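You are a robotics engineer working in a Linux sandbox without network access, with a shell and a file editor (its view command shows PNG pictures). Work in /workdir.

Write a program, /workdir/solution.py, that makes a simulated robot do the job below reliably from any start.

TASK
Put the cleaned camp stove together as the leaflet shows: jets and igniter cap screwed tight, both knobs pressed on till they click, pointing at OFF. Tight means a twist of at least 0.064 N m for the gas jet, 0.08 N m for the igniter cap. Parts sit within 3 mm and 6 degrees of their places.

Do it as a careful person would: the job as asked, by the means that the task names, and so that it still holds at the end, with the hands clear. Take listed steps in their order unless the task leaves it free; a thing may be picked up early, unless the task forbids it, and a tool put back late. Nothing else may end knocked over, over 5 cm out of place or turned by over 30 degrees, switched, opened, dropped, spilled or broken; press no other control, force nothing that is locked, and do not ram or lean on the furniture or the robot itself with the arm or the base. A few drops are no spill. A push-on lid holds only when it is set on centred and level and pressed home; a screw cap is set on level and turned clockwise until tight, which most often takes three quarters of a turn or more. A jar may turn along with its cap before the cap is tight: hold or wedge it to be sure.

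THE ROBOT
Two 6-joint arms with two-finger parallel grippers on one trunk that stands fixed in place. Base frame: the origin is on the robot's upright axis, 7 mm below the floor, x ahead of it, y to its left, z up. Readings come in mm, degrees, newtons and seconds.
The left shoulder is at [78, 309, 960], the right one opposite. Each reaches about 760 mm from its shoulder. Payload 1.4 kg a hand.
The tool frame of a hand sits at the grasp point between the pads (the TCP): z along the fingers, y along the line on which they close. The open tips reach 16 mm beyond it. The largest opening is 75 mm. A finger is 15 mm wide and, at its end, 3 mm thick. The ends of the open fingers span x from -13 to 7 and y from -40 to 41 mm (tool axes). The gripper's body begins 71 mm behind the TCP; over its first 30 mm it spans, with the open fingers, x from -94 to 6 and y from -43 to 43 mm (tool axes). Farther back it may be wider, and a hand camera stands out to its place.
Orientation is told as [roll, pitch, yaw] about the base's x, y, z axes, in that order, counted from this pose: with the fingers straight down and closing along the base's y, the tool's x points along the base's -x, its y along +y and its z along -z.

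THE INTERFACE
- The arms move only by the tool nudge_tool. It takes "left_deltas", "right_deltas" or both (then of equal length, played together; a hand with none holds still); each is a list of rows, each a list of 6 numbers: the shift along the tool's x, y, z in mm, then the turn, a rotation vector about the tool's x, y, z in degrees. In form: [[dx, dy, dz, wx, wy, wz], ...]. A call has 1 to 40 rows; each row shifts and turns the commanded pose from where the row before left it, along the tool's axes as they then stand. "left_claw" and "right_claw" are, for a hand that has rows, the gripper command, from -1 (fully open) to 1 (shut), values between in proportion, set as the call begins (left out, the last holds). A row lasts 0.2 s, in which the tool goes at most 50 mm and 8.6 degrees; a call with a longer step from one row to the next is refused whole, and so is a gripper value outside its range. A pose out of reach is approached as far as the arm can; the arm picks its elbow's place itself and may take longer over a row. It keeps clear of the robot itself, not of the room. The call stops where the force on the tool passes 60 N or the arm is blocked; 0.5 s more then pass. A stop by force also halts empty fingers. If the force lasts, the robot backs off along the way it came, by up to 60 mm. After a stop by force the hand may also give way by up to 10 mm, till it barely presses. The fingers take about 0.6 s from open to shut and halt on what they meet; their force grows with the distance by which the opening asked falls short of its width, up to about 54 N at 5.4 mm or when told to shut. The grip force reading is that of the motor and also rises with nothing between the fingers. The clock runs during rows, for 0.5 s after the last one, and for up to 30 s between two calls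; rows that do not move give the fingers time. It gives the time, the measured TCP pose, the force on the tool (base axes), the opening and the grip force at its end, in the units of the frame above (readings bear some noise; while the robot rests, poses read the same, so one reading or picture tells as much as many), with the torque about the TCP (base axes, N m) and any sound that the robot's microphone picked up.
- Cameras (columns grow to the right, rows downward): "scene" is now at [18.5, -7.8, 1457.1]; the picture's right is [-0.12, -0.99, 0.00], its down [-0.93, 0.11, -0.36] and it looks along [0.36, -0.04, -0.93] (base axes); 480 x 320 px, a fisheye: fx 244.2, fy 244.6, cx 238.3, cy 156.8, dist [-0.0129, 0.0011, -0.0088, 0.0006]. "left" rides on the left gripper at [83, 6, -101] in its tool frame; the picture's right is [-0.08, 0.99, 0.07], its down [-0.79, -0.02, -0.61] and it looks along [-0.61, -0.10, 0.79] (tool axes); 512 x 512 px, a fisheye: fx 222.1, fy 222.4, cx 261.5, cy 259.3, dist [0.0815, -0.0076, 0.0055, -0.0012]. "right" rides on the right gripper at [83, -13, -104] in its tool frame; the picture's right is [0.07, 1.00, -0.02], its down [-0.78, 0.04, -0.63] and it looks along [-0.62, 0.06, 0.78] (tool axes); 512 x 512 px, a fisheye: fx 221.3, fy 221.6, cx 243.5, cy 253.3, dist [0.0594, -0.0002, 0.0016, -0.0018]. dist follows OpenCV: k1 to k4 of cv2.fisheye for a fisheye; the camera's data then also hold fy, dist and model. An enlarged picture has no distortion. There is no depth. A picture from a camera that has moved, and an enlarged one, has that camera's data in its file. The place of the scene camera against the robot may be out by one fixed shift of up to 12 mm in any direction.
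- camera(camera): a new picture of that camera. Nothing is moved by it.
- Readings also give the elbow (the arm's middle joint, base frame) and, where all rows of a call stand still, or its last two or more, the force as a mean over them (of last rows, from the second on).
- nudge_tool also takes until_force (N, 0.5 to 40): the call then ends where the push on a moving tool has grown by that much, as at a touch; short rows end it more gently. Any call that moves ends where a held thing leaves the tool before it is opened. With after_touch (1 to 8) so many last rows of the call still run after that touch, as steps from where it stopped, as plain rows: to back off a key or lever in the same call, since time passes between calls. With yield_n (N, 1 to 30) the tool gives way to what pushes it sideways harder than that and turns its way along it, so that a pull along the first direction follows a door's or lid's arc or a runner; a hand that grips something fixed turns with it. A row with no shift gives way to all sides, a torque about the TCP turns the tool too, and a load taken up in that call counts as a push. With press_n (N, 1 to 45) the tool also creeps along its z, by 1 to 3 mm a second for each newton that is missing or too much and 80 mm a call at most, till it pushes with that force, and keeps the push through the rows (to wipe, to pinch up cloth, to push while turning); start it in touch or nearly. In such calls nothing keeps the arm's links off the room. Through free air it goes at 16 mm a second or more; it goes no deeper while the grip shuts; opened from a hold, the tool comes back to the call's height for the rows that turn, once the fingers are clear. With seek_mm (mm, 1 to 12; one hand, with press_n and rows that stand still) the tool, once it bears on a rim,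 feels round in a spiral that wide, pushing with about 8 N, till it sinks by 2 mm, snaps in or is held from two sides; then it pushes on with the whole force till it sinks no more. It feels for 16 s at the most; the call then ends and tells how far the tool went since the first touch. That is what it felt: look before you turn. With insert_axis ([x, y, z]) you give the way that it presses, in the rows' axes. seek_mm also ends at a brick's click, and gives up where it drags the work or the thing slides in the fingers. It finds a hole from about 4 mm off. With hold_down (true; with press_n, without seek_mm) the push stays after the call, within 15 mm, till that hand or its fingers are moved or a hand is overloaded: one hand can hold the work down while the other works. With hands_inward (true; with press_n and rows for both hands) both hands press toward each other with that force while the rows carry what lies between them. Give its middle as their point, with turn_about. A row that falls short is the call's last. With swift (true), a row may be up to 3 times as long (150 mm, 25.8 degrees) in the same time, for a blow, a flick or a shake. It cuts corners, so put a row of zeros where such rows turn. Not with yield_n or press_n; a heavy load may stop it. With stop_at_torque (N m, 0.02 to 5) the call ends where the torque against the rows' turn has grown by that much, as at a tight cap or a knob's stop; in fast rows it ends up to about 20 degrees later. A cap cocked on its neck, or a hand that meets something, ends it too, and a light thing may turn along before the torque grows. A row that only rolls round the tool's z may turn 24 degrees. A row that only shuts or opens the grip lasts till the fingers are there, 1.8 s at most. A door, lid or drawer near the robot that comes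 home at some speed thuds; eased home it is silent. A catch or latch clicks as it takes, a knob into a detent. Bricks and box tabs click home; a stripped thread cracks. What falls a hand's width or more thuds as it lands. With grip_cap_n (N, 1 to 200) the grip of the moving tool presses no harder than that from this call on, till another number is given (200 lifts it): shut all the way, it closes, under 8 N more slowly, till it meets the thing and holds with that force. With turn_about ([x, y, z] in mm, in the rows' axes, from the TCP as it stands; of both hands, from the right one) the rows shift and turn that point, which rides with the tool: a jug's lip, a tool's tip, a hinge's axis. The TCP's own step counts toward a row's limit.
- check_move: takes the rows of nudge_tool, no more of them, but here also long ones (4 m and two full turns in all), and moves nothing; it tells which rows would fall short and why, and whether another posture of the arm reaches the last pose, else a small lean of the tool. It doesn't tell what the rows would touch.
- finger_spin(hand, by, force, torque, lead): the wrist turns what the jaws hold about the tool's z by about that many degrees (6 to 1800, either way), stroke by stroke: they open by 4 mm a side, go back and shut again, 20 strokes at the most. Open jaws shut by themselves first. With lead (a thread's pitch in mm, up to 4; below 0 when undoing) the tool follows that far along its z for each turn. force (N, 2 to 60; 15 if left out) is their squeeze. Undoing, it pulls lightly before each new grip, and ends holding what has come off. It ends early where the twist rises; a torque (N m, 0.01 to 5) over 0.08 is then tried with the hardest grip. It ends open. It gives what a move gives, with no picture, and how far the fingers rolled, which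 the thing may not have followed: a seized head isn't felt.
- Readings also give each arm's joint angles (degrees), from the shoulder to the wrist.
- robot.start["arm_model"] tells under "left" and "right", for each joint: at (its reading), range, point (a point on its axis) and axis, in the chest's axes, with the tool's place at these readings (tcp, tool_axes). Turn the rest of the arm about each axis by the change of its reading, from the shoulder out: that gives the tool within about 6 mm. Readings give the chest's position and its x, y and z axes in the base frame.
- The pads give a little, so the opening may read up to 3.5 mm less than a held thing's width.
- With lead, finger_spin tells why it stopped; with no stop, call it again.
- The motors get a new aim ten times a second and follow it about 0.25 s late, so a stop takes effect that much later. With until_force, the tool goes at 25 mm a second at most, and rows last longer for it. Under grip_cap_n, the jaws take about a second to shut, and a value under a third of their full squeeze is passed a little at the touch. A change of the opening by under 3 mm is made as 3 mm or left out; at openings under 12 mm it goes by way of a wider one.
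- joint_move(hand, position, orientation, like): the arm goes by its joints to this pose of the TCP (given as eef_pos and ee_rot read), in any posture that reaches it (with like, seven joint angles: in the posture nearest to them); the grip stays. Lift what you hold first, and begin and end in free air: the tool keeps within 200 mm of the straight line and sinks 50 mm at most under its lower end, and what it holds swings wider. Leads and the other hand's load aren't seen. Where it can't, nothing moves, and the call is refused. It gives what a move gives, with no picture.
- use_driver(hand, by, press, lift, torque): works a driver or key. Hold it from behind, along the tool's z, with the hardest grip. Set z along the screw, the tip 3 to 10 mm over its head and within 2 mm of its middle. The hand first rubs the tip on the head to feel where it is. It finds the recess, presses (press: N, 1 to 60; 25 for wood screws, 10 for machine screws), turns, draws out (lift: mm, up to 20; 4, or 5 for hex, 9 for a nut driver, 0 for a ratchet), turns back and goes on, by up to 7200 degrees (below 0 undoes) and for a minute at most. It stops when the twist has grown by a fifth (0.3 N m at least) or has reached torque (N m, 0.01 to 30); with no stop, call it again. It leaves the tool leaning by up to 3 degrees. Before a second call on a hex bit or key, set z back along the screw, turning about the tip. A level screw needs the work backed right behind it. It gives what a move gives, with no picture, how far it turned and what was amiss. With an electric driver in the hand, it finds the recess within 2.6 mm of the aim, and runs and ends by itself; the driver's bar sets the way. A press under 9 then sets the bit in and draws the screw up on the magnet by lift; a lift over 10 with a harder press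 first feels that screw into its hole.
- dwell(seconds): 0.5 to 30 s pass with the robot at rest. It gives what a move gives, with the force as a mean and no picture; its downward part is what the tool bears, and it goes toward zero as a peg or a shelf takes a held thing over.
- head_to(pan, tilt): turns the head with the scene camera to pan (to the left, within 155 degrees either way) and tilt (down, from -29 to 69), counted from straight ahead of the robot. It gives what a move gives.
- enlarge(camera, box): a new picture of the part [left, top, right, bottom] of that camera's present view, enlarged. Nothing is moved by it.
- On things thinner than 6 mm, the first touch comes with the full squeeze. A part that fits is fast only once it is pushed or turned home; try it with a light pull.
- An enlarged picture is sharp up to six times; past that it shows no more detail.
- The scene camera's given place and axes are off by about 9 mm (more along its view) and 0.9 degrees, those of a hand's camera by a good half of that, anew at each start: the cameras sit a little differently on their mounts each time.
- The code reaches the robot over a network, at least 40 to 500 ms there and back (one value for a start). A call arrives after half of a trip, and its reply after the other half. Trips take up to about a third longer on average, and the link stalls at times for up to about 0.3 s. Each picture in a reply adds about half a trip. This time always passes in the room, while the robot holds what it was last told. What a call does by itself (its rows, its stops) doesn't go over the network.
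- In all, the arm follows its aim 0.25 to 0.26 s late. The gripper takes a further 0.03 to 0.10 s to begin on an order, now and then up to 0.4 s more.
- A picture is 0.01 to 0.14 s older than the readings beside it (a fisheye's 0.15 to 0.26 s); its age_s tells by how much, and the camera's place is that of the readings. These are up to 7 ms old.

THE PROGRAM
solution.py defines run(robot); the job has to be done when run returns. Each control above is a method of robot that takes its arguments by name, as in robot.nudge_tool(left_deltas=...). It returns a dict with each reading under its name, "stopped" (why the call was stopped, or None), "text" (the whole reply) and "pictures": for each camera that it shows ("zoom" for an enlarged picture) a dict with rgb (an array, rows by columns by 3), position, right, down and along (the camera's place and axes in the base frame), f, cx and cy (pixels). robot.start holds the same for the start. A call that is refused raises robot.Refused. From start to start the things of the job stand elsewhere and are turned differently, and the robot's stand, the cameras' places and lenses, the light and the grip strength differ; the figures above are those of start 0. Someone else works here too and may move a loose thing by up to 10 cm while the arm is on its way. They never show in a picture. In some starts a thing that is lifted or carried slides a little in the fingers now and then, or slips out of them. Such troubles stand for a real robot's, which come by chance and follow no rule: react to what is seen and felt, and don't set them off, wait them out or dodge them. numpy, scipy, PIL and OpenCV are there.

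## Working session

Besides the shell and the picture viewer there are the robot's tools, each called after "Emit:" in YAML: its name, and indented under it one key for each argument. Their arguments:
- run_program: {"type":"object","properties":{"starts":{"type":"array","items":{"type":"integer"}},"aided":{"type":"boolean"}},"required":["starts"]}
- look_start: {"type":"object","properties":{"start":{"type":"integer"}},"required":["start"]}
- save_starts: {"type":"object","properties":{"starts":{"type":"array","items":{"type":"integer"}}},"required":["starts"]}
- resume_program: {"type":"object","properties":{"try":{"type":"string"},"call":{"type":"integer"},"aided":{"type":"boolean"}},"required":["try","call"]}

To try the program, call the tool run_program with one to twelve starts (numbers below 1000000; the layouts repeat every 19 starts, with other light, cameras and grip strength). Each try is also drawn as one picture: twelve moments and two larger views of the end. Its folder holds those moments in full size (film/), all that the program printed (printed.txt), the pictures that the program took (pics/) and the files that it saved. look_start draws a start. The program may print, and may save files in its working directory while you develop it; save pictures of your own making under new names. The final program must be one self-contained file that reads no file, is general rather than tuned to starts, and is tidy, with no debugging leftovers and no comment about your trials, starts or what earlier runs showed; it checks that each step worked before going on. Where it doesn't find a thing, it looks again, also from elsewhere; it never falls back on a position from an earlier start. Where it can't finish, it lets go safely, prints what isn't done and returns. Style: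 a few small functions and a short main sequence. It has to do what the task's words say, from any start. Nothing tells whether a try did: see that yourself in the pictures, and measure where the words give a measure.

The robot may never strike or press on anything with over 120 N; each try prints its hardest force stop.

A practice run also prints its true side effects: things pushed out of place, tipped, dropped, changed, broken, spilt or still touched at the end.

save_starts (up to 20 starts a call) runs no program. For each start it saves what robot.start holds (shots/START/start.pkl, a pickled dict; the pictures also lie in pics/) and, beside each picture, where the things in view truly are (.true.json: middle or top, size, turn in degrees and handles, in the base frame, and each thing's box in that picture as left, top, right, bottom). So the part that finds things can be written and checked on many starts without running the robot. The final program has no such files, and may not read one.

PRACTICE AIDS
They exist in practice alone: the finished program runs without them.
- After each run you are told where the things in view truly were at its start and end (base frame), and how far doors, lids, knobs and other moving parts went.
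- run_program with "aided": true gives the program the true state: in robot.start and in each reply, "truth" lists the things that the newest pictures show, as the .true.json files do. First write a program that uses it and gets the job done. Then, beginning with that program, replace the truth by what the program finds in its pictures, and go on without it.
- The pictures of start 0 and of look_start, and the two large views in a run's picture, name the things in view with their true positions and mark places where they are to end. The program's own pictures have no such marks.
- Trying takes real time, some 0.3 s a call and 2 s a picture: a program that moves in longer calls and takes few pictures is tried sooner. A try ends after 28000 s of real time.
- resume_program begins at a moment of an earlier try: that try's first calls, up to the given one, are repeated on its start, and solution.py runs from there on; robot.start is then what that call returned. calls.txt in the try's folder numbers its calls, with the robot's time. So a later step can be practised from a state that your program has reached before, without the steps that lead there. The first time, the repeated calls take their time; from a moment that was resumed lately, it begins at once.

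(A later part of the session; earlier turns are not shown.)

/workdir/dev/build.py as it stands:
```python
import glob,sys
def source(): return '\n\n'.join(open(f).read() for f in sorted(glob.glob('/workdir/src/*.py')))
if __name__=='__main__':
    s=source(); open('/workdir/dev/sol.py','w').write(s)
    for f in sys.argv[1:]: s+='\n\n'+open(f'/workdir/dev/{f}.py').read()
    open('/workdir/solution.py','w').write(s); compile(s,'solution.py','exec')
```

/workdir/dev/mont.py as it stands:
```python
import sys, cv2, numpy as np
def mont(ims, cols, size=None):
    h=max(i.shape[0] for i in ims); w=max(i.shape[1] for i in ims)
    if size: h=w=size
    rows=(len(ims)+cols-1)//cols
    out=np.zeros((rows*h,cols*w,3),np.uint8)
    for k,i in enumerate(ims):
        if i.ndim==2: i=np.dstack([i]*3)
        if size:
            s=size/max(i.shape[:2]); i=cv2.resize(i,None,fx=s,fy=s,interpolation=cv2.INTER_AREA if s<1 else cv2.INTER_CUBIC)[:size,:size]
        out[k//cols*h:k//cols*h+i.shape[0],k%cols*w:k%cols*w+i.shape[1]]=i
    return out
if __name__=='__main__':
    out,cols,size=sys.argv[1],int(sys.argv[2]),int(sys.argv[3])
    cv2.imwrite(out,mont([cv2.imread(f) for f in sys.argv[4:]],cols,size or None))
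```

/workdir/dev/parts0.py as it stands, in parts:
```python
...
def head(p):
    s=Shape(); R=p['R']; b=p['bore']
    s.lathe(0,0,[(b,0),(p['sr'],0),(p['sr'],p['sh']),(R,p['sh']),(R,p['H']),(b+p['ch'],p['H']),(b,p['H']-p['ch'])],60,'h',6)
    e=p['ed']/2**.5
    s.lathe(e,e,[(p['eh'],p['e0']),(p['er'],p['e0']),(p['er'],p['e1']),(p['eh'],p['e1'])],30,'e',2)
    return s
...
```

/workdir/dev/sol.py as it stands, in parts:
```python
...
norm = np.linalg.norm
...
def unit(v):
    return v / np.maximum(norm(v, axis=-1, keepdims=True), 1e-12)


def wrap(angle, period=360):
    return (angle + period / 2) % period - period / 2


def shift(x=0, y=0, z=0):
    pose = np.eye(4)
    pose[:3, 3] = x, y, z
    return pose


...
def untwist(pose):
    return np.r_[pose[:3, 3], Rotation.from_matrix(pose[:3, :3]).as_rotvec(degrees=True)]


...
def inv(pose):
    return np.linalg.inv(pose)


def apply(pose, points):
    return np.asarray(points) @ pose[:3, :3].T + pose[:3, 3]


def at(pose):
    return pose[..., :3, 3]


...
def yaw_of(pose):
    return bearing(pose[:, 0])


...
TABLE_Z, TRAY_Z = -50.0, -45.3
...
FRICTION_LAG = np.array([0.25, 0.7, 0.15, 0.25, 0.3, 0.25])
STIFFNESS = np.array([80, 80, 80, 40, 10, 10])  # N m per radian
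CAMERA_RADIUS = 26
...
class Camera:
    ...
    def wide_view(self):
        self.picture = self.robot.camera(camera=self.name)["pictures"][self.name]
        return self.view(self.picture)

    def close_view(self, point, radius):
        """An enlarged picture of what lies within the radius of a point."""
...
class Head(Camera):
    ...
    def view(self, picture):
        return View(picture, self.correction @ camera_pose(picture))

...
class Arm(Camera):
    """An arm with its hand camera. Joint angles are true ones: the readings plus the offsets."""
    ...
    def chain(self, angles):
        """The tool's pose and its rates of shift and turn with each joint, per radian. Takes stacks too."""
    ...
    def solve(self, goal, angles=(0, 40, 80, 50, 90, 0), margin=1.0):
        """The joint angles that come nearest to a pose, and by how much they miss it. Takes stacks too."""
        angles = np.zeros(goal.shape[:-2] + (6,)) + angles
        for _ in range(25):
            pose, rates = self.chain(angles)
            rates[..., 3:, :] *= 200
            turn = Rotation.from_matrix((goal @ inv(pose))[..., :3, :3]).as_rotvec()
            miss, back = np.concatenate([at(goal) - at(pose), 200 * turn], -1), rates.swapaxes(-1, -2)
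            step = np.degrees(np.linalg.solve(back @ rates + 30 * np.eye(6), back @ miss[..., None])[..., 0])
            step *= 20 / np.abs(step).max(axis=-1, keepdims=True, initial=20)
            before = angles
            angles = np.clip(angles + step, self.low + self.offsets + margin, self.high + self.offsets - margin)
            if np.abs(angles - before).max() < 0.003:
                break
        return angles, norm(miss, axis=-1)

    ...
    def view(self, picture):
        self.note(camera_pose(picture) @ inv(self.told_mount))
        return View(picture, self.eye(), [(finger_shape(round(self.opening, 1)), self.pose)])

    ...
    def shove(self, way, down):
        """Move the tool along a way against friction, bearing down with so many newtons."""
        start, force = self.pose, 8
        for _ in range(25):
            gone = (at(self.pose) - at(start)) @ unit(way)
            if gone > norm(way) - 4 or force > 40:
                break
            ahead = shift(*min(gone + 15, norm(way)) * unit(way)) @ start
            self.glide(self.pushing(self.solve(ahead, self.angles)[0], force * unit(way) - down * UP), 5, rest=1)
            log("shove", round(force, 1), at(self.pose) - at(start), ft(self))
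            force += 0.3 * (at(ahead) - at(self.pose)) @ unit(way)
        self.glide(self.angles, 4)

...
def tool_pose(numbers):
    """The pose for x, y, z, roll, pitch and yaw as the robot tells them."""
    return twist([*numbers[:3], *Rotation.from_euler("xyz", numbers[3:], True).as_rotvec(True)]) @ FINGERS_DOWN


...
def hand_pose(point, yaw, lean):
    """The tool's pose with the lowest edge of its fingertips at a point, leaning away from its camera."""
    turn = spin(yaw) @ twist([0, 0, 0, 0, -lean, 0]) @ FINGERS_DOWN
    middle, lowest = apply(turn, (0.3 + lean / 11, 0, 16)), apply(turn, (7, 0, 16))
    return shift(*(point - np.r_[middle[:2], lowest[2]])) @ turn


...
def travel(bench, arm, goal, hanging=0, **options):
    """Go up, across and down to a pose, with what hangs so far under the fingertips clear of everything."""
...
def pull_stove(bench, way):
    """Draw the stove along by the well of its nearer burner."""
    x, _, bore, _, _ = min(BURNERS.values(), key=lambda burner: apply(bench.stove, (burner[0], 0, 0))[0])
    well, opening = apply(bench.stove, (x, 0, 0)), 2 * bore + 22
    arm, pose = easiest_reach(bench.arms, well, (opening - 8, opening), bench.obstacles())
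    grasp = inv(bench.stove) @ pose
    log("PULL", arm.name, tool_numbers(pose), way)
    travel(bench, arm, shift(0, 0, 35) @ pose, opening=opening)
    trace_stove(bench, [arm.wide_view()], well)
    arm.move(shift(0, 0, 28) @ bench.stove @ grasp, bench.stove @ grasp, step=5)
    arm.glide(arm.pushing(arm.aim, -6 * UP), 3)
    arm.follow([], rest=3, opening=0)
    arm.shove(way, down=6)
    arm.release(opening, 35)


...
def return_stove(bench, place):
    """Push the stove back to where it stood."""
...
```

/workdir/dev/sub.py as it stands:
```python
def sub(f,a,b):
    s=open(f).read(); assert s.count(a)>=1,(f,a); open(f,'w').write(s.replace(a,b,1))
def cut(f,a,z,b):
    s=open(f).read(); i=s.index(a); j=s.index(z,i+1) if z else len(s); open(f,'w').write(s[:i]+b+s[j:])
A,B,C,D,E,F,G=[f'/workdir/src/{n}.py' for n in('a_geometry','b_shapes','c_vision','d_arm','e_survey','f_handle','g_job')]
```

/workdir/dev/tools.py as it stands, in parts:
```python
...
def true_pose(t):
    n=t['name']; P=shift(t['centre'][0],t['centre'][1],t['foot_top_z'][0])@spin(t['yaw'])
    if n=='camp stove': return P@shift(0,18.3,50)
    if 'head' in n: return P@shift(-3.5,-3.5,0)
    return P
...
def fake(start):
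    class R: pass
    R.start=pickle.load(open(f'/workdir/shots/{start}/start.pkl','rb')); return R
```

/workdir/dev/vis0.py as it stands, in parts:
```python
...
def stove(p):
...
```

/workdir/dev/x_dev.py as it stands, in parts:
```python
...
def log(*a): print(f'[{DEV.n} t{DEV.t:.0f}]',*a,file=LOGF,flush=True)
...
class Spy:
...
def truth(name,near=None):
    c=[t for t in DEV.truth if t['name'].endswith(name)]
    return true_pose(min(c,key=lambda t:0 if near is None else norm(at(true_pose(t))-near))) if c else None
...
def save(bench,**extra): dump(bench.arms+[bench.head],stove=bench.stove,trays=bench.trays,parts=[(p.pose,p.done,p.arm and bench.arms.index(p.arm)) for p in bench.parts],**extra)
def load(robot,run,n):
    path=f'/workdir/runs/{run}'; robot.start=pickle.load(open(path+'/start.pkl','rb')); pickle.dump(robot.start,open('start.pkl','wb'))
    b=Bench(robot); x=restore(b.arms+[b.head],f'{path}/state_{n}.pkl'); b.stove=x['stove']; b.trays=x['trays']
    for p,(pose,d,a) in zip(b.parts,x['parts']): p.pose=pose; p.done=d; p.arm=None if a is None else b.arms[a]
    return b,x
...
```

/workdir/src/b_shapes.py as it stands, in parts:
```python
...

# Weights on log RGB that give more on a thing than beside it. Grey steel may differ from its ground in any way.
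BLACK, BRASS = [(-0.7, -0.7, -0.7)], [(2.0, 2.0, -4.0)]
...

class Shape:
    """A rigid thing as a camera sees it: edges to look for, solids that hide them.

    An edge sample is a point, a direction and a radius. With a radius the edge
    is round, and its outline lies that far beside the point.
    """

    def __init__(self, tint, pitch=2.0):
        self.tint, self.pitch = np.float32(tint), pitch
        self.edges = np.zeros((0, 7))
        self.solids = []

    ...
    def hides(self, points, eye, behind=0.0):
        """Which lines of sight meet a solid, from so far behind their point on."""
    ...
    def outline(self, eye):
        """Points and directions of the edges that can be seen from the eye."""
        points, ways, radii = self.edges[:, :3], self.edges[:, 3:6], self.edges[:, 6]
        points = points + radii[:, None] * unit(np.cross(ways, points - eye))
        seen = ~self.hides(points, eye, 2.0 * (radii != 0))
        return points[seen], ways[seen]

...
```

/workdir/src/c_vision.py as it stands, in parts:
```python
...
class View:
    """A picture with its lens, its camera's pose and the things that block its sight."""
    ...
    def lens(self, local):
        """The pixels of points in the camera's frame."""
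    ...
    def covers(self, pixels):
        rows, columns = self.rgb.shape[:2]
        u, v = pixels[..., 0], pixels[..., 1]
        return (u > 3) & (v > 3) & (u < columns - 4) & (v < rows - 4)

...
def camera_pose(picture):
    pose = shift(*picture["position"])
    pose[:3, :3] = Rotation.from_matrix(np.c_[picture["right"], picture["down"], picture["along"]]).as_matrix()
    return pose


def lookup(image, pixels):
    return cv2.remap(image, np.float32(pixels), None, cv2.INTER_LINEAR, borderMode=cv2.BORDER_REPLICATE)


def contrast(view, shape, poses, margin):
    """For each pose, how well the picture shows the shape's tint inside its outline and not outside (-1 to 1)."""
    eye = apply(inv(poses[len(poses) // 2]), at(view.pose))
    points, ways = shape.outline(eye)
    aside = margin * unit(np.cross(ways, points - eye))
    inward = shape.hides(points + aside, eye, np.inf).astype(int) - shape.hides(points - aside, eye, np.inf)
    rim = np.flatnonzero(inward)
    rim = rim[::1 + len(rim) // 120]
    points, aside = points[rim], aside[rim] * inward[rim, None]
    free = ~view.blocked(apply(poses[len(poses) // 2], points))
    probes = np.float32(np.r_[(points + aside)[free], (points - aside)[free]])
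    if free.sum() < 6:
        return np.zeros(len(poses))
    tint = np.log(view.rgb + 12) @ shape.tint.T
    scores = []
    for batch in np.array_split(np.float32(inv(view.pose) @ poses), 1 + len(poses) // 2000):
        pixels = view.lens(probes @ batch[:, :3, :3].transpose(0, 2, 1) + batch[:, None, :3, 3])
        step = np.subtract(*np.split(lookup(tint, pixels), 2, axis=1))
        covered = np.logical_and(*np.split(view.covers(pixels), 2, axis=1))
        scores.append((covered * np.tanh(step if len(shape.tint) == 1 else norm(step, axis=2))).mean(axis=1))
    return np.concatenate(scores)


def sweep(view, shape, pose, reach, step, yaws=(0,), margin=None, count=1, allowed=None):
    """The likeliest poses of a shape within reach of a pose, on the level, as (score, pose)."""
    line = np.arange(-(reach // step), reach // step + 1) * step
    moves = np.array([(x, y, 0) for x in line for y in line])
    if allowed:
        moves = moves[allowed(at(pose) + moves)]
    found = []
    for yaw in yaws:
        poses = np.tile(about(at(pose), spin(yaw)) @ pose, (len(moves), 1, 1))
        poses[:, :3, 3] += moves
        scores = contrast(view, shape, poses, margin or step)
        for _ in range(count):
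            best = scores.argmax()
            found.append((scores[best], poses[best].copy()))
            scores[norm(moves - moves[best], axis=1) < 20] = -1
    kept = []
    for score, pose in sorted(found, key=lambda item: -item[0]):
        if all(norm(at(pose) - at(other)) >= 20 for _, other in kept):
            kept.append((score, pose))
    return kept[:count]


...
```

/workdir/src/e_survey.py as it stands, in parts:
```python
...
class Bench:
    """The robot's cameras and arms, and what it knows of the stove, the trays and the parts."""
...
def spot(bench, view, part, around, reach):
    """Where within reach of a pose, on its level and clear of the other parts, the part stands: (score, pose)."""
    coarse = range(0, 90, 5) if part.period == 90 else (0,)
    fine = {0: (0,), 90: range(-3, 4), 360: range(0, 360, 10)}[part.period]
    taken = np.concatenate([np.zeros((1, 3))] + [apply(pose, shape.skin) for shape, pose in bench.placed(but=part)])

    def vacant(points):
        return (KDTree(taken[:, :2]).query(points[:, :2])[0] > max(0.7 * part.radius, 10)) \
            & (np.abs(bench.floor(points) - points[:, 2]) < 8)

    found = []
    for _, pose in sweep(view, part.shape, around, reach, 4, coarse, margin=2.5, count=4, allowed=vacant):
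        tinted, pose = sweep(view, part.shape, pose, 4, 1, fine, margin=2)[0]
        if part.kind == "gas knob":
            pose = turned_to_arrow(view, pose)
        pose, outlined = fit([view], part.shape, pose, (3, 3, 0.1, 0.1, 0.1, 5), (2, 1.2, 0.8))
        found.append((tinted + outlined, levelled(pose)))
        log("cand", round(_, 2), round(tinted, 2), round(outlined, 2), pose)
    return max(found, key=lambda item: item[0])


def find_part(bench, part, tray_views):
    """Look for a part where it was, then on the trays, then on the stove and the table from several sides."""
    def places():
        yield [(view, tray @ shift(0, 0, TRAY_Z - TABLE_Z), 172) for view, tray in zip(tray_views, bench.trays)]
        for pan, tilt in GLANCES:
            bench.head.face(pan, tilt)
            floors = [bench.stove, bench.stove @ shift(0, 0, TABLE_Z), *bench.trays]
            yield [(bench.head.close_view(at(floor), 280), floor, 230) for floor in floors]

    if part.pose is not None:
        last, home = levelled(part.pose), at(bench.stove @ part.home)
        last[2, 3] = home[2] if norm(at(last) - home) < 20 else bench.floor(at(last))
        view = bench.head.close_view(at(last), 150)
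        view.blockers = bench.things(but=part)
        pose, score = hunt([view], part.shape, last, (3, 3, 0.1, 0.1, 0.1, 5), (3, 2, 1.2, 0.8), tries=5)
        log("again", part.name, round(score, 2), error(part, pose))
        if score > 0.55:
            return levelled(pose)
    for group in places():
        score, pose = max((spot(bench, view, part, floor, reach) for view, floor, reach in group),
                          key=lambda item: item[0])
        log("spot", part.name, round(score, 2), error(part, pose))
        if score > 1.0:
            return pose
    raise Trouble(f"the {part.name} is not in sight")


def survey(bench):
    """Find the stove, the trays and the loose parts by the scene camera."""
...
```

```bash
cd /workdir && PYTHONPATH=dev python3 - <<'E'
from sub import *
cut(B,"# Weights on log RGB","class Shape","""# Weights on log RGB that give more on a thing than beside it. Grey steel is told by its edges alone.
BLACK, BRASS, STEEL = (-0.7, -0.7, -0.7), (2.0, 2.0, -4.0), None
RED, GREEN = (2.5, -2.5, 0.0), (-4.0, 5.0, -1.0)


""")
sub(B,"self.tint, self.pitch = np.float32(tint), pitch","self.tint, self.pitch = tint, pitch")
cut(C,"def contrast","def sweep",'''def straddle(view, shape, poses, margin, rim_only):
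    """Pixels so far inside and outside the shape's edges, and whether the picture has them, for batches of poses."""
    middle = poses[len(poses) // 2]
    eye = apply(inv(middle), at(view.pose))
    points, ways = shape.outline(eye)
    aside = margin * unit(np.cross(ways, points - eye))
    if rim_only:
        aside *= np.subtract(*(shape.hides(points + way, eye, np.inf) for way in (aside, -aside)), dtype=int)[:, None]
    chosen = np.flatnonzero(aside.any(axis=1))
    chosen = chosen[::1 + len(chosen) // 120]
    probes = np.float32(np.r_[(points + aside)[chosen], (points - aside)[chosen]])
    for batch in np.array_split(np.float32(inv(view.pose) @ poses), 1 + len(poses) // 2000):
        pixels = view.lens(probes @ batch[:, :3, :3].transpose(0, 2, 1) + batch[:, None, :3, 3])
        inside, outside = np.split(pixels, 2, axis=1)
        yield inside, outside, view.covers(inside) & view.covers(outside)


def contrast(view, shape, poses, margin):
    """For each pose, how well the picture shows the shape's tint inside its outline and not outside (-1 to 1)."""
    tint = np.log(view.rgb + 12) @ np.float32(shape.tint)
    return np.concatenate([(seen * np.tanh(lookup(tint, inside) - lookup(tint, outside))).mean(axis=1)
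                           for inside, outside, seen in straddle(view, shape, poses, margin, True)])


def alignment(view, shape, poses, margin):
    """For each pose, how well the picture's edges run along the shape's (-1 to 1)."""
    down, right = np.gradient(np.log(view.rgb + 12), axis=(0, 1))
    grain = ((right + 1j * down) ** 2).sum(axis=2)
    grain = np.dstack([grain.real, grain.imag]) / (np.abs(grain)[..., None] + EPS)
    grain = cv2.GaussianBlur(np.float32(grain), (0, 0), margin * BL)
    return np.concatenate([(seen * (lookup(grain, (inside + outside) / 2) @ (1, 1j))
                            * (unit(inside - outside) @ (1, -1j)) ** 2).real.mean(axis=1)
                           for inside, outside, seen in straddle(view, shape, poses, margin, RIM)])


''')
sub(C,"scores = contrast(view, shape, poses, margin or step)","scores = (contrast if shape.tint else alignment)(view, shape, poses, margin or step)")
E
cat > dev/t_spot2.py <<'E'
import tools
from tools import *
import sys
for tools.EPS,tools.BL,tools.RIM in eval(sys.argv[1]):
  out=[]
  for f in sorted(glob.glob('/workdir/runs/*/scene2.pkl')):
    d=pickle.load(open(f,'rb')); b=Bench(fake(0)); b.stove=d['stove']; b.trays=d['trays']
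    T=[t for t in d['truth'] if t['name']=='camp stove'][0]; M=b.stove@inv(true_pose(T))
    views=[View(p,d['corr']@camera_pose(p)) for p in d['P'][-2:]]; t0=time.time()
    tr=list(d['truth'])
    for part in b.parts:
        c=[t for t in tr if t['name'] in(part.kind,part.name)]
        if c and part.kind not in('burner head','gas jet'): part.pose=M@true_pose(c[0]); tr.remove(c[0])
    for part in sorted([p for p in b.parts if 'head' in p.kind],key=lambda part:-part.radius):
        C=[]; tools.log=lambda *a:C.append(a[1:])
        sc,pose=max((spot(b,v,part,t@shift(0,0,TRAY_Z-TABLE_Z),172) for v,t in zip(views,b.trays)),key=lambda i:i[0])
        T=[M@true_pose(t) for t in d['truth'] if t['name']==part.name][0]
        dist=lambda P:norm(at(P)-at(T))
        ye=wrap(yaw_of(pose)-yaw_of(T)); part.pose=T
        bad=np.max([c[:3] for c in C if dist(c[3])>12],axis=0); good=[c[:3] for c in C if dist(c[3])<12] or [(0,0,0)]
        out.append(np.r_[good[0],bad,abs(ye)])
  out=np.array(out); print(tools.EPS,tools.BL,tools.RIM,'good min',out[:,:3].min(0),'mean',out[:,:3].mean(0),'bad max',out[:,3:6].max(0),'yaw',out[:,6].max(),flush=True)
E
cd dev; (python3 t_spot2.py "[(1e-3,.4,0),(3e-4,.4,0),(3e-3,.4,0),(1e-3,.25,0)]" > /tmp/a.txt &  python3 t_spot2.py "[(1e-3,.4,1),(3e-4,.4,1),(3e-3,.4,1),(1e-3,.7,0)]" > /tmp/b.txt; wait); cat /tmp/a.txt /tmp/b.txt
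```

```text
0.001 0.4 0 good min [0.48 0.62 0.58] mean [0.56 0.71 0.65] bad max [0.45 0.53 0.44] yaw 1.2803542165924569
0.0003 0.4 0 good min [0.52 0.66 0.58] mean [0.6  0.75 0.65] bad max [0.51 0.59 0.44] yaw 1.2803542165924569
0.003 0.4 0 good min [0.41 0.56 0.58] mean [0.5  0.65 0.65] bad max [0.38 0.46 0.47] yaw 1.2803542165924569
0.001 0.25 0 good min [0.5  0.65 0.58] mean [0.59 0.75 0.65] bad max [0.47 0.55 0.44] yaw 1.2803542165924569
0.001 0.4 1 good min [0.43 0.5  0.39] mean [0.52 0.66 0.63] bad max [0.45 0.53 0.44] yaw 8.953097694035193
0.0003 0.4 1 good min [0.47 0.55 0.38] mean [0.56 0.71 0.63] bad max [0.53 0.6  0.44] yaw 9.171110273115005
0.003 0.4 1 good min [0.37 0.43 0.39] mean [0.46 0.59 0.63] bad max [0.37 0.45 0.45] yaw 8.953097694035193
0.001 0.7 0 good min [0.41 0.54 0.58] mean [0.48 0.62 0.65] bad max [0.42 0.49 0.44] yaw 1.2549938701711767
```

```bash
cd /workdir && PYTHONPATH=dev python3 - <<'E'
from sub import *
sub(C,'''    grain = np.dstack([grain.real, grain.imag]) / (np.abs(grain)[..., None] + EPS)
    grain = cv2.GaussianBlur(np.float32(grain), (0, 0), margin * BL)
''','''    grain = np.float32(np.dstack([grain.real, grain.imag]) / (np.abs(grain)[..., None] + 0.001))
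''')
sub(C,"margin, RIM)","margin, False)")
sub(E,"        if score > 1.0:","        if score > 1.12:")
E
cd dev; (python3 t_spot.py 0 > /tmp/a.txt &  python3 t_spot.py 1 > /tmp/b.txt; wait); cat /tmp/a.txt /tmp/b.txt | sed 's/|supp.*|knob[^|]*|head/ head/'
```

```text
10 cap 1.62/0.73 head 1.48/0.89 [0.69 0.80 0.69]|head 1.27/0.65 [0.65 0.66 0.61]|jet 1.73/0.79|jet 1.70/0.79 14
103 cap 1.56/0.63 head 1.42/0.89 [0.62 0.75 0.67]|head 1.41/0.72 [0.52 0.77 0.64]|jet 1.72/0.91|jet 1.70/0.91 12
107 cap 1.59/0.67 head 1.44/0.81 [0.67 0.79 0.64]|head 1.38/0.66 [0.62 0.76 0.63]|jet 1.69/1.08|jet 1.66/1.08 12
109 cap 1.58/0.65 head 1.46/0.98 [0.68 0.79 0.67]|head 1.43/0.71 [0.60 0.79 0.64]|jet 1.68/0.90|jet 1.64/0.90 12
111 cap 1.65/0.66 head 1.42/0.84 [0.57 0.75 0.67]|head 1.41/0.66 [0.69 0.78 0.63]|jet 1.68/0.84|jet 1.66/0.84 12
113 cap 1.63/0.67 head 1.49/0.92 [0.69 0.82 0.67]|head 1.45/0.61 [0.63 0.80 0.65]|jet 1.71/0.98|jet 1.67/0.98 12
101 cap 1.66/0.73 head 1.42/0.90 [0.53 0.75 0.67]|head 1.36/0.70 [0.55 0.71 0.65]|jet 1.73/0.88|jet 1.70/0.88 14
104 cap 1.67/0.68 head 1.54/0.97 [0.56 0.86 0.68]|head 1.42/0.80 [0.58 0.78 0.64]|jet 1.71/1.04|jet 1.67/1.04 13
108 cap 1.64/0.73 head 1.43/0.92 [0.60 0.78 0.65]|head 1.35/0.70 [0.57 0.70 0.65]|jet 1.73/1.64|jet 1.64/1.64 ERR 439 0 12
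110 cap 1.56/0.60 head 1.50/0.92 [0.73 0.81 0.69]|head 1.45/0.68 [0.64 0.81 0.65]|jet 1.65/1.65 ERR 411 0|jet 1.64/1.04 12
112 cap 1.62/0.68 head 1.38/0.91 [0.60 0.71 0.66]|head 1.36/0.62 [0.62 0.74 0.62]|jet 1.68/1.69 ERR 397 0|jet 1.59/0.89 12
2 cap 1.60/0.66 head 1.32/0.87 [0.53 0.73 0.59]|head 1.31/0.72 [0.56 0.73 0.58]|jet 1.67/1.28|jet 1.65/1.28 12
```

```bash
cd /workdir && PYTHONPATH=dev python3 - <<'E'
from sub import *
sub(E,'''        log("cand", round(_, 2), round(tinted, 2), round(outlined, 2), pose)\n''','')
E
python3 dev/build.py x_dev x_b
```

```text
(no output)
```

Emit:
run_program:
  starts: [2,10]
  aided: true

```text
start 2: the program crashed; ended at 247 s after 159 calls; force stops 0; side effects: none; picture: runs/028_start2/film.png
truly, at the start (base frame, mm): camp stove middle [641.0, -65.0, 781.0], turned -162.0 degrees; small burner head middle [584.0, 240.0, 759.0], turned 65.0 degrees; small flame ring middle [514.0, 200.0, 759.0], turned -112.0 degrees; small burner cap middle [504.0, 296.0, 756.0], turned -90.0 degrees; pan support middle [717.0, 229.0, 775.0], turned 98.0 degrees; large burner head middle [558.0, -351.0, 759.0], turned -29.0 degrees; large flame ring middle [479.0, -447.0, 759.0], turned 29.0 degrees; large burner cap middle [480.0, -373.0, 756.0], turned -5.0 degrees; pan support middle [696.0, -362.0, 775.0], turned -85.0 degrees; gas jet middle [595.0, 141.0, 756.0], turned -27.0 degrees; gas knob middle [518.0, 134.0, 762.0], turned -89.0 degrees; gas jet middle [542.0, -277.0, 756.0], turned -20.0 degrees; gas knob middle [479.0, -265.0, 762.0], turned -165.0 degrees; igniter cap middle [552.0, 295.0, 758.0], turned -57.0 degrees
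truly, at the end (base frame, mm): camp stove middle [632.0, -62.0, 781.0], turned -163.0 degrees; small burner head middle [584.0, 240.0, 759.0], turned 65.0 degrees; small flame ring middle [514.0, 200.0, 759.0], turned -112.0 degrees; small burner cap middle [504.0, 296.0, 756.0], turned -90.0 degrees; pan support middle [717.0, 229.0, 775.0], turned 98.0 degrees; large burner head middle [558.0, -351.0, 759.0], turned -29.0 degrees; large flame ring middle [479.0, -447.0, 759.0], turned 29.0 degrees; large burner cap middle [480.0, -373.0, 756.0], turned -5.0 degrees; pan support middle [696.0, -362.0, 775.0], turned -85.0 degrees; gas jet middle [595.0, 141.0, 756.0], turned -27.0 degrees; gas knob middle [518.0, 134.0, 762.0], turned -89.0 degrees; gas jet middle [542.0, -277.0, 756.0], turned -20.0 degrees; gas knob middle [479.0, -265.0, 762.0], turned -165.0 degrees; igniter cap middle [552.0, 295.0, 758.0], turned -57.0 degrees; beige parts tray middle [609.0, -364.0, 750.0], turned -88.0 degrees
Traceback (most recent call last):
  File "solution.py", line 1544, in run
    bring_within_reach(b); log('stove at',untwist(b.stove),untwist(truth('camp stove')))
    ~~~~~~~~~~~~~~~~~~^^^
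  File "solution.py", line 1370, in bring_within_reach
    raise Trouble("the stove does not come within reach")
<run_path>.Trouble: the stove does not come within reach

start 10: the program crashed; ended at 186 s after 156 calls; force stops 0; side effects: none; picture: runs/028_start10/film.png
truly, at the start (base frame, mm): camp stove middle [624.0, -59.0, 793.0], turned 1.0 degrees; small burner head middle [514.0, 254.0, 771.0], turned -8.0 degrees; small flame ring middle [432.0, 335.0, 771.0], turned 110.0 degrees; small burner cap middle [451.0, 270.0, 768.0], turned 175.0 degrees; pan support middle [650.0, 238.0, 787.0], turned -117.0 degrees; large burner head middle [572.0, -327.0, 771.0], turned -2.0 degrees; large flame ring middle [485.0, -314.0, 771.0], turned 71.0 degrees; large burner cap middle [496.0, -394.0, 768.0], turned -122.0 degrees; pan support middle [685.0, -337.0, 787.0], turned -12.0 degrees; gas jet middle [535.0, 189.0, 768.0], turned 22.0 degrees; gas knob middle [453.0, 175.0, 774.0], turned 49.0 degrees; gas knob middle [470.0, -237.0, 774.0], turned -153.0 degrees; igniter cap middle [515.0, 321.0, 770.0], turned 138.0 degrees; beige parts tray middle [574.0, 255.0, 762.0], turned -92.0 degrees
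truly, at the end (base frame, mm): camp stove middle [624.0, -59.0, 793.0], turned 1.0 degrees; small burner head middle [514.0, 254.0, 771.0], turned -8.0 degrees; small flame ring middle [432.0, 335.0, 771.0], turned 110.0 degrees; small burner cap middle [451.0, 270.0, 768.0], turned 175.0 degrees; pan support middle [650.0, 238.0, 787.0], turned -117.0 degrees; large burner head middle [572.0, -327.0, 771.0], turned -2.0 degrees; large flame ring middle [485.0, -314.0, 771.0], turned 71.0 degrees; large burner cap middle [496.0, -394.0, 768.0], turned -122.0 degrees; pan support middle [685.0, -337.0, 787.0], turned -12.0 degrees; gas jet middle [535.0, 189.0, 768.0], turned 22.0 degrees; gas knob middle [453.0, 175.0, 774.0], turned 49.0 degrees; gas knob middle [470.0, -237.0, 774.0], turned -153.0 degrees; igniter cap middle [515.0, 321.0, 770.0], turned 138.0 degrees; beige parts tray middle [600.0, -332.0, 762.0], turned -91.0 degrees; beige parts tray middle [574.0, 255.0, 762.0], turned -92.0 degrees
Traceback (most recent call last):
  File "solution.py", line 1544, in run
    bring_within_reach(b); log('stove at',untwist(b.stove),untwist(truth('camp stove')))
    ~~~~~~~~~~~~~~~~~~^^^
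  File "solution.py", line 1370, in bring_within_reach
    raise Trouble("the stove does not come within reach")
<run_path>.Trouble: the stove does not come within reach
```

```bash
cd /workdir && dev/L 028_start2 | grep -v "spot\|again" | head -32 | cut -c1-200; dev/L 028_start2 | grep again | head -13; dev/L 028_start10 | grep -v "spot\|again" | head -22| cut -c1-200
```

```text
[8 t6] stove [np.float64(0.21), np.float64(0.67)]
[42 t82] STATE 42
[42 t82] PULL right [ 565.4  -108.93  810.43   -0.    -20.     20.  ] [-100.    0.    0.]
[48 t96] shove 8 [-7.42  6.3  -0.33] F [ 5.9 -0.5  7. ] M [-0.06  0.03  0.07] lag [ 1.19  2.17  2.61  5.43 -2.8   1.13] open 50.7 ff 54.6
[49 t98] shove 10.3 [-9.2   7.07 -1.01] F [ 2.8 -3.1  6.3] M [-0.11 -0.02  0.13] lag [ 1.72  2.1   3.16  7.56 -3.52  1.57] open 50.7 ff 54.6
[50 t100] shove 14.2 [-9.85  8.49 -1.34] F [ 9.4 -3.4  6.5] M [0.02 0.02 0.09] lag [ 2.24  2.74  3.27 10.49 -4.92  1.9 ] open 50.7 ff 54.7
[51 t102] shove 18.5 [-10.58   9.66  -3.01] F [ 7.8 -3.5 11.2] M [ 0.07 -0.02  0.12] lag [ 2.81  4.22  4.38 11.88 -6.32  2.32] open 50.7 ff 55.1
[52 t104] shove 22.8 [-11.51  10.57  -4.1 ] F [ 7.8 -6.1 12.3] M [ 0.05 -0.09  0.09] lag [ 3.38  4.82  4.64 14.02 -7.79  2.66] open 50.7 ff 55.4
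[53 t106] shove 27.0 [-13.09  11.72  -5.28] F [10.3 -7.8 12.9] M [-0.06 -0.1   0.04] lag [ 3.87  5.17  5.36 15.6  -9.37  2.93] open 50.7 ff 55.1
[54 t108] shove 31.1 [-14.5   12.52  -6.27] F [14.1 -6.4 12.7] M [-0.09 -0.01  0.06] lag [  4.43   5.63   5.76  17.57 -10.72   3.37] open 50.7 ff 55.0
[55 t110] shove 35.2 [-16.33  14.22  -6.69] F [14.4 -7.1 14.6] M [-0.26 -0.14 -0.05] lag [  4.89   6.54   5.4   20.31 -12.18   3.56] open 50.7 ff 55.2
[56 t112] shove 39.1 [-18.43  16.03  -7.32] F [14.5 -8.6 13.6] M [-0.17 -0.13  0.01] lag [  5.33   6.54   6.6   21.39 -13.55   3.71] open 50.7 ff 55.0
[64 t124] stove [np.float64(0.2), np.float64(0.67)]
[81 t124] PULL right [ 562.56 -107.5   810.59   -0.    -20.     20.  ] [-100.    0.    0.]
[87 t151] shove 8 [-7.07  6.2  -0.41] F [ 6.1 -1.4  7.4] M [-0.08  0.07 -0.07] lag [ 1.22  1.96  2.97  5.17 -2.89  1.06] open 50.7 ff 54.9
[88 t153] shove 10.4 [-8.42  6.79 -1.07] F [ 7.7 -1.6  6.3] M [-0.08  0.08  0.14] lag [ 1.79  2.11  3.12  7.75 -3.68  1.54] open 50.7 ff 54.7
[89 t155] shove 14.5 [-9.23  7.9  -1.7 ] F [ 9.9 -2.6  9.1] M [0.11 0.13 0.15] lag [ 2.35  3.08  3.53 10.3  -5.11  1.88] open 50.7 ff 55.2
[90 t157] shove 18.7 [-10.02   9.28  -2.93] F [ 9.3 -4.3 12. ] M [-0.06  0.04  0.03] lag [ 2.88  4.3   4.35 11.96 -6.59  2.18] open 50.7 ff 54.5
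[91 t159] shove 23.0 [-10.77  10.37  -3.69] F [ 6.2 -6.5 11.1] M [-0.12 -0.12 -0.02] lag [ 3.45  4.74  4.97 13.78 -8.03  2.61] open 50.7 ff 55.2
[92 t161] shove 27.3 [-13.07  10.82  -5.8 ] F [11.4 -6.1 13.5] M [0.12 0.08 0.17] lag [ 3.99  5.09  5.53 15.35 -9.6   2.9 ] open 50.7 ff 55.0
[93 t163] shove 31.1 [-14.01  11.95  -5.63] F [13.7 -6.1 11.2] M [-0.27 -0.08 -0.11] lag [  4.56   4.97   5.76  17.62 -10.88   3.28] open 50.7 ff 55.0
[94 t165] shove 35.3 [-14.63  13.26  -6.97] F [16.4 -6.9 14. ] M [-0.03  0.02  0.1 ] lag [  5.11   6.15   6.15  19.84 -12.4    3.61] open 50.7 ff 54.8
[95 t167] shove 39.6 [-16.01  15.    -7.18] F [15.7 -8.7 16.2] M [-0.17 -0.14  0.01] lag [  5.57   6.64   6.86  21.46 -13.97   3.84] open 50.7 ff 55.3
[103 t179] stove [np.float64(0.21), np.float64(0.67)]
[120 t179] PULL right [ 562.1  -107.23  810.68   -0.    -20.     20.  ] [-96.   0.   0.]
[126 t206] shove 8 [-7.13  6.12 -0.44] F [ 5.1 -0.8  6.9] M [-0.11  0.06  0.04] lag [ 1.27  2.11  2.67  5.42 -2.76  1.2 ] open 50.7 ff 55.2
[127 t208] shove 10.4 [-8.62  6.7  -0.83] F [ 6.6 -2.   6.8] M [0.06 0.07 0.13] lag [ 1.84  2.1   3.22  7.55 -3.53  1.67] open 50.7 ff 54.8
[128 t210] shove 14.4 [-9.56  7.83 -1.56] F [ 6.6 -3.6  6.2] M [ 0.04 -0.06  0.06] lag [ 2.39  3.13  3.01 10.71 -4.98  2.01] open 50.7 ff 54.7
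[129 t212] shove 18.6 [-10.31   9.09  -2.99] F [ 5.1 -6.4  9.6] M [ 0.14 -0.08  0.04] lag [ 2.96  4.08  4.45 11.77 -6.37  2.42] open 50.7 ff 54.4
[130 t214] shove 22.9 [-11.04  10.58  -3.61] F [ 9.4 -4.8 11.9] M [0.01 0.06 0.03] lag [ 3.48  4.82  4.76 13.93 -7.9   2.71] open 50.7 ff 55.1
[131 t216] shove 27.2 [-12.03  11.56  -4.51] F [ 7.7 -7.6 12.6] M [-0.15 -0.14 -0.02] lag [ 4.05  5.14  5.62 15.43 -9.39  3.04] open 50.7 ff 55.0
[132 t218] shove 31.4 [-14.19  12.32  -6.39] F [13.4 -7.3 13.8] M [-0.08 -0.04  0.02] lag [  4.57   5.57   6.01  17.24 -10.93   3.41] open 50.7 ff 54.9
[69 t124] again igniter cap 0.65 [-1.2  0.8 -0.1  0.   0. ]
[70 t124] again small pan support 0.71 [-1.7 -0.1 -0.2  0.5  0.1]
[71 t124] again large pan support 0.71 [ 2.1 -1.  -0.1 -0.1  0.2]
[72 t124] again large flame ring 0.66 [ 2.  -2.8 -0.1  0.   0. ]
[73 t124] again small flame ring 0.71 [-1.1  0.2 -0.1  0.   0. ]
[74 t124] again large burner cap 0.74 [ 1.6 -2.4 -0.1  0.   0. ]
[75 t124] again small burner cap 0.72 [-2.1  0.8 -0.1  0.   0. ]
[76 t124] again small gas knob 0.69 [ 1.4 -1.4 -0.1 -1.3  0. ]
[77 t124] again large gas knob 0.75 [-0.7  0.6 -0.1  0.7  0. ]
[78 t124] again large burner head 0.58 [ 2.8 -1.5 -0.1  0.3  0. ]
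[79 t124] again small burner head 0.62 [-1.2 -0.2 -0.1  1.2  0. ]
[80 t124] again small gas jet 0.72 [ 1.6 -1.5 -0.1  0.   0. ]
[81 t124] again large gas jet 0.71 [-0.8  0.5 -0.1  0.   0. ]
[7 t4] stove [np.float64(0.67), np.float64(0.28)]
[41 t66] STATE 41
[41 t66] PULL right [537.86 -44.35 822.46  -0.   -25.    30.  ] [-88.   0.   0.]
[47 t77] shove 8 [-3.74  1.44  0.09] F [ 8.7 -2.7  6.7] M [0.22 0.33 0.19] lag [ 2.37  2.13  2.24  6.19 -3.28  1.9 ] open 42.8 ff 58.2
[48 t79] shove 11.4 [-5.24  1.51 -0.54] F [ 9.9 -3.9  5.7] M [0.27 0.29 0.23] lag [ 3.15  2.39  2.57  8.62 -4.73  2.47] open 42.8 ff 57.5
[49 t80] shove 15.4 [-6.24  2.4  -0.86] F [11.9 -5.4  7. ] M [0.23 0.37 0.32] lag [ 3.88  2.87  2.95 10.51 -6.52  3.05] open 42.8 ff 57.7
[50 t82] shove 19.6 [-7.34  2.88 -1.48] F [12.7 -8.   8.9] M [0.23 0.23 0.18] lag [ 4.61  3.86  3.59 12.02 -8.49  3.63] open 42.8 ff 58.4
[51 t84] shove 23.8 [-8.44  3.47 -2.2 ] F [14.1 -8.9 11.8] M [0.31 0.32 0.28] lag [  5.37   4.86   3.91  13.91 -10.35   4.24] open 42.8 ff 58.0
[52 t86] shove 28.0 [-9.82  3.75 -3.43] F [ 14.5 -10.1  13.1] M [0.29 0.27 0.26] lag [  6.13   5.12   4.93  14.97 -12.25   4.76] open 42.8 ff 58.0
[53 t88] shove 32.1 [-12.2    4.01  -4.96] F [ 17.1 -11.8  12.8] M [0.18 0.24 0.26] lag [  6.85   5.65   4.93  16.97 -14.1    5.33] open 42.8 ff 58.7
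[54 t89] shove 35.8 [-13.01   4.4   -4.59] F [ 21.  -12.2  11.2] M [0.4  0.28 0.38] lag [  7.65   5.04   5.52  18.69 -15.78   5.99] open 42.8 ff 57.6
[62 t100] stove [np.float64(0.68), np.float64(0.26)]
[79 t100] PULL right [540.47 -44.51 819.94  -0.   -25.    30.  ] [-92.   0.   0.]
[85 t117] shove 8 [-3.84  1.53  0.08] F [ 7.3 -3.7  6.7] M [0.46 0.4  0.23] lag [ 2.38  2.06  2.39  5.98 -3.2   1.92] open 42.8 ff 58.4
[86 t118] shove 11.3 [-5.54  1.6  -0.55] F [10.4 -4.9  5.6] M [0.42 0.45 0.28] lag [ 3.15  2.53  2.27  8.83 -4.64  2.48] open 42.8 ff 58.5
[87 t120] shove 15.3 [-6.44  1.99 -0.98] F [ 9.3 -7.8  5.8] M [0.52 0.38 0.39] lag [ 3.94  2.95  2.64 10.7  -6.37  3.12] open 42.8 ff 58.5
[88 t122] shove 19.6 [-7.24  2.98 -1.8 ] F [13.5 -8.   9.4] M [0.37 0.35 0.23] lag [ 4.67  3.86  3.64 11.98 -8.26  3.69] open 42.8 ff 58.1
[89 t124] shove 23.8 [-8.93  3.46 -2.43] F [15.  -9.2 12.1] M [0.32 0.4  0.37] lag [  5.41   5.09   3.79  13.85 -10.17   4.27] open 42.8 ff 57.7
[90 t126] shove 27.8 [-11.01   3.52  -4.06] F [ 15.8 -10.2  11.6] M [0.21 0.36 0.32] lag [  6.15   4.98   4.67  14.96 -12.     4.79] open 42.8 ff 58.0
[91 t127] shove 31.7 [-11.81   3.61  -4.39] F [ 18.9 -11.6  12. ] M [0.37 0.38 0.3 ] lag [  6.98   4.84   4.83  17.11 -13.7    5.46] open 42.8 ff 57.9
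[92 t129] shove 36.0 [-13.4    4.49  -5.42] F [ 16.2 -15.6  13.3] M [0.51 0.24 0.41] lag [  7.68   6.22   4.93  19.18 -15.65   6.01] open 42.8 ff 58.1
[93 t131] shove 40.0 [-14.2    5.18  -5.54] F [ 21.6 -13.7  15.3] M [0.51 0.46 0.56] lag [  8.43   6.33   5.98  20.38 -17.52   6.53] open 42.8 ff 58.0
```

View /workdir/runs/028_start10/film.png

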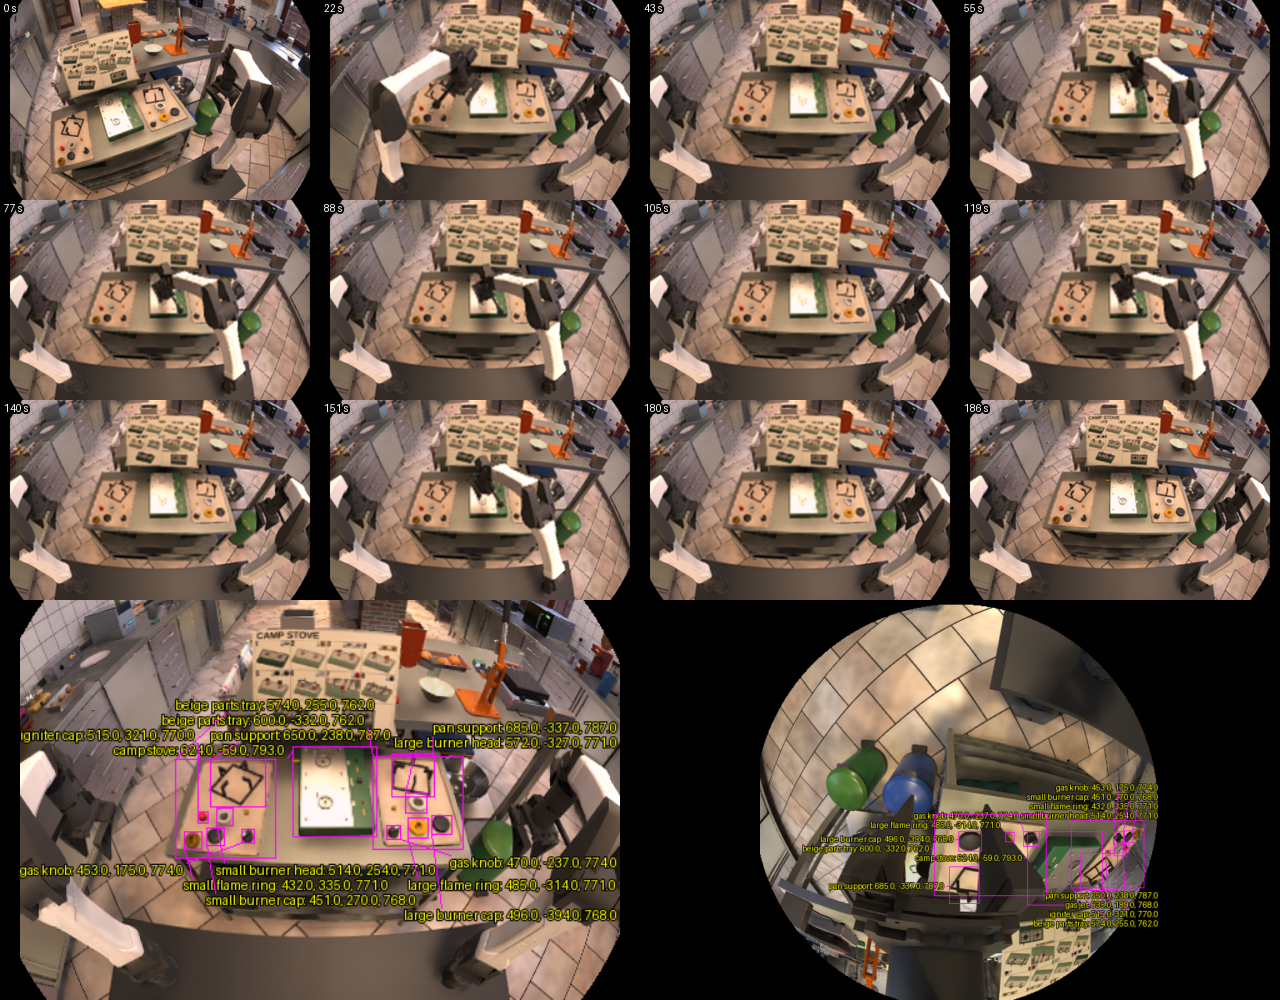

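```bash
cd /workdir/dev && cat > t_k2.py <<'E'
from tools import *
import re
for run,st in(('028_start10',41),('028_start2',42)):
    class R: start=pickle.load(open(f'../runs/{run}/start.pkl','rb'))
    a=Arm(R,'right'); vars(a).update(pickle.load(open(f'../runs/{run}/state_{st}.pkl','rb'))[0][1])
    rows=[]
    for l in open(f'../runs/{run}/log.txt'):
        v=[np.array(x.split(),float) for x in re.findall(r'\[([-\d. ]+)\]',l)]
        if 'PULL' in l: P=tool_pose(v[0])
        if 'shove' in l:
            q=a.solve(shift(*v[0])@P)[0]; J=a.chain(q-a.offsets)[1]
            tau=-(v[1]@J[:3]/1000+v[2]@J[3:]); rows.append(np.r_[tau,v[3]])
    rows=np.array(rows)
    for j in range(6): print(j,np.polyfit(np.radians(rows[:,6+j]),rows[:,j],1),end=' ')
    print(); print(rows[:9])
E
python3 t_k2.py; cat t_k.py | head -20
```

```text
0 [79.44  0.28] 1 [71.64  0.94] 2 [68.48  0.71] 3 [7.77 0.64] 4 [ 9.92 -0.08] 5 [10.41 -0.05] 
[[  3.33   4.18   3.76   1.73  -0.64   0.3    2.37   2.13   2.24   6.19  -3.28   1.9 ]
 [  4.16   3.79   3.67   1.85  -0.88   0.4    3.15   2.39   2.57   8.62  -4.73   2.47]
 [  5.3    4.52   4.29   2.09  -1.21   0.57   3.88   2.87   2.95  10.51  -6.52   3.05]
 [  6.88   5.53   4.84   2.2   -1.76   0.59   4.61   3.86   3.59  12.02  -8.49   3.63]
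 [  7.57   7.09   5.91   2.51  -1.84   0.69   5.37   4.86   3.91  13.91 -10.35   4.24]
 [  8.25   7.75   6.27   2.57  -2.09   0.75   6.13   5.12   4.93  14.97 -12.25   4.76]
 [  9.69   7.76   6.61   2.87  -2.65   0.91   6.85   5.65   4.93  16.97 -14.1    5.33]
 [ 10.75   7.48   7.2    3.61  -2.8    1.04   7.65   5.04   5.52  18.69 -15.78   5.99]
 [  3.42   4.01   3.3    1.38  -0.43   0.25   2.38   2.06   2.39   5.98  -3.2    1.92]]
0 [78.64 -0.14] 1 [69.14  1.47] 2 [66.02  0.07] 3 [7.83 0.47] 4 [10.87  0.02] 5 [ 9.48 -0.02] 
[[  1.34   4.37   3.67   1.64  -0.46   0.18   1.19   2.17   2.61   5.43  -2.8    1.13]
 [  1.97   3.49   2.35   0.71  -0.7    0.33   1.72   2.1    3.16   7.56  -3.52   1.57]
 [  3.52   4.46   4.19   2.15  -1.06   0.33   2.24   2.74   3.27  10.49  -4.92   1.9 ]
 [  3.19   6.77   5.25   2.14  -0.94   0.33   2.81   4.22   4.38  11.88  -6.32   2.32]
 [  4.52   7.27   5.35   2.03  -1.4    0.43   3.38   4.82   4.64  14.02  -7.79   2.66]
 [  5.94   7.79   6.     2.41  -1.94   0.53   3.87   5.17   5.36  15.6   -9.37   2.93]
 [  6.02   8.17   7.06   3.25  -1.96   0.54   4.43   5.63   5.76  17.57 -10.72   3.37]
 [  6.54   9.19   7.69   3.41  -2.33   0.56   4.89   6.54   5.4   20.31 -12.18   3.56]
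 [  7.26   8.61   7.25   3.24  -2.47   0.64   5.33   6.54   6.6   21.39 -13.55   3.71]]
from tools import *
for st in(2,7,11):
  R=fake(st); D=pickle.load(open(f'../runs/015_start{st}/cal.pkl','rb'))
  for n in('left','right'):
    a=Arm(R,n); X=[];Y=[];G=[]
    for d in D:
        if d['arm']!=n: continue
        J=a.chain(d['read'])[1]; r=d['r']; tau=J.T@np.r_[np.array(r[n+'_force'])/1000,r[n+'_moment']]
        X.append(np.radians(d['read']-d['sent'])); Y.append(tau); G.append(J[2])
    X=np.array(X);Y=np.array(Y);G=np.array(G); o=[]
    for j in range(6):
        A=np.c_[X[:,j],np.ones(len(X))]; c=np.linalg.lstsq(A,Y[:,j],rcond=None)[0]; o.append(f'{c[0]:6.1f}({np.corrcoef(X[:,j],Y[:,j])[0,1]:.2f})')
    print(st,n,*o,np.degrees(X.mean(0)),np.degrees(X.std(0)),Y.std(0))
```

```bash
cd /workdir && PYTHONPATH=dev python3 - <<'E'
from sub import *
sub(D,"[80, 80, 80, 40, 10, 10]","[80, 80, 80, 10, 10, 10]")
sub(D,"start, force = self.pose, 8","start, force = self.pose, 4")
sub(D,"or force > 40","or force > 30")
sub(D,"force += 0.3 *","force += 0.15 *")
sub(D,"for _ in range(25):\n            gone","for _ in range(30):\n            gone")
sub(G,"arm.shove(way, down=6)","arm.shove(way, down=-4)")
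E
cat > dev/x_c.py <<'E'
def run(robot):
    robot=Spy(robot); name=os.getcwd().split('_')[-1]
    b,x=load(robot,'028_'+name,{'start2':42,'start10':41}[name]); place=at(b.stove)
    try:
        pull_stove(b,np.array([-90.,0,0])); survey(b); log('stove at',untwist(b.stove),untwist(truth('camp stove')))
        a=b.arms[1]; z=at(b.stove)[2]
        near=apply(b.stove,[(165,-30,-45),(-165,-30,-45)]); near=near[near[:,0].argmin()]
        b.head.close_view(near,200)
        save(b)
        travel(b,a,hand_pose(near+(-60,-30,-60),20,45),opening=75); a.wide_view(); a.close_view(near,150)
        return_stove(b,place); log('stove at',untwist(b.stove),untwist(truth('camp stove')))
    except Trouble as e: print(e)
E
python3 dev/build.py x_dev x_c
```

```text
(no output)
```

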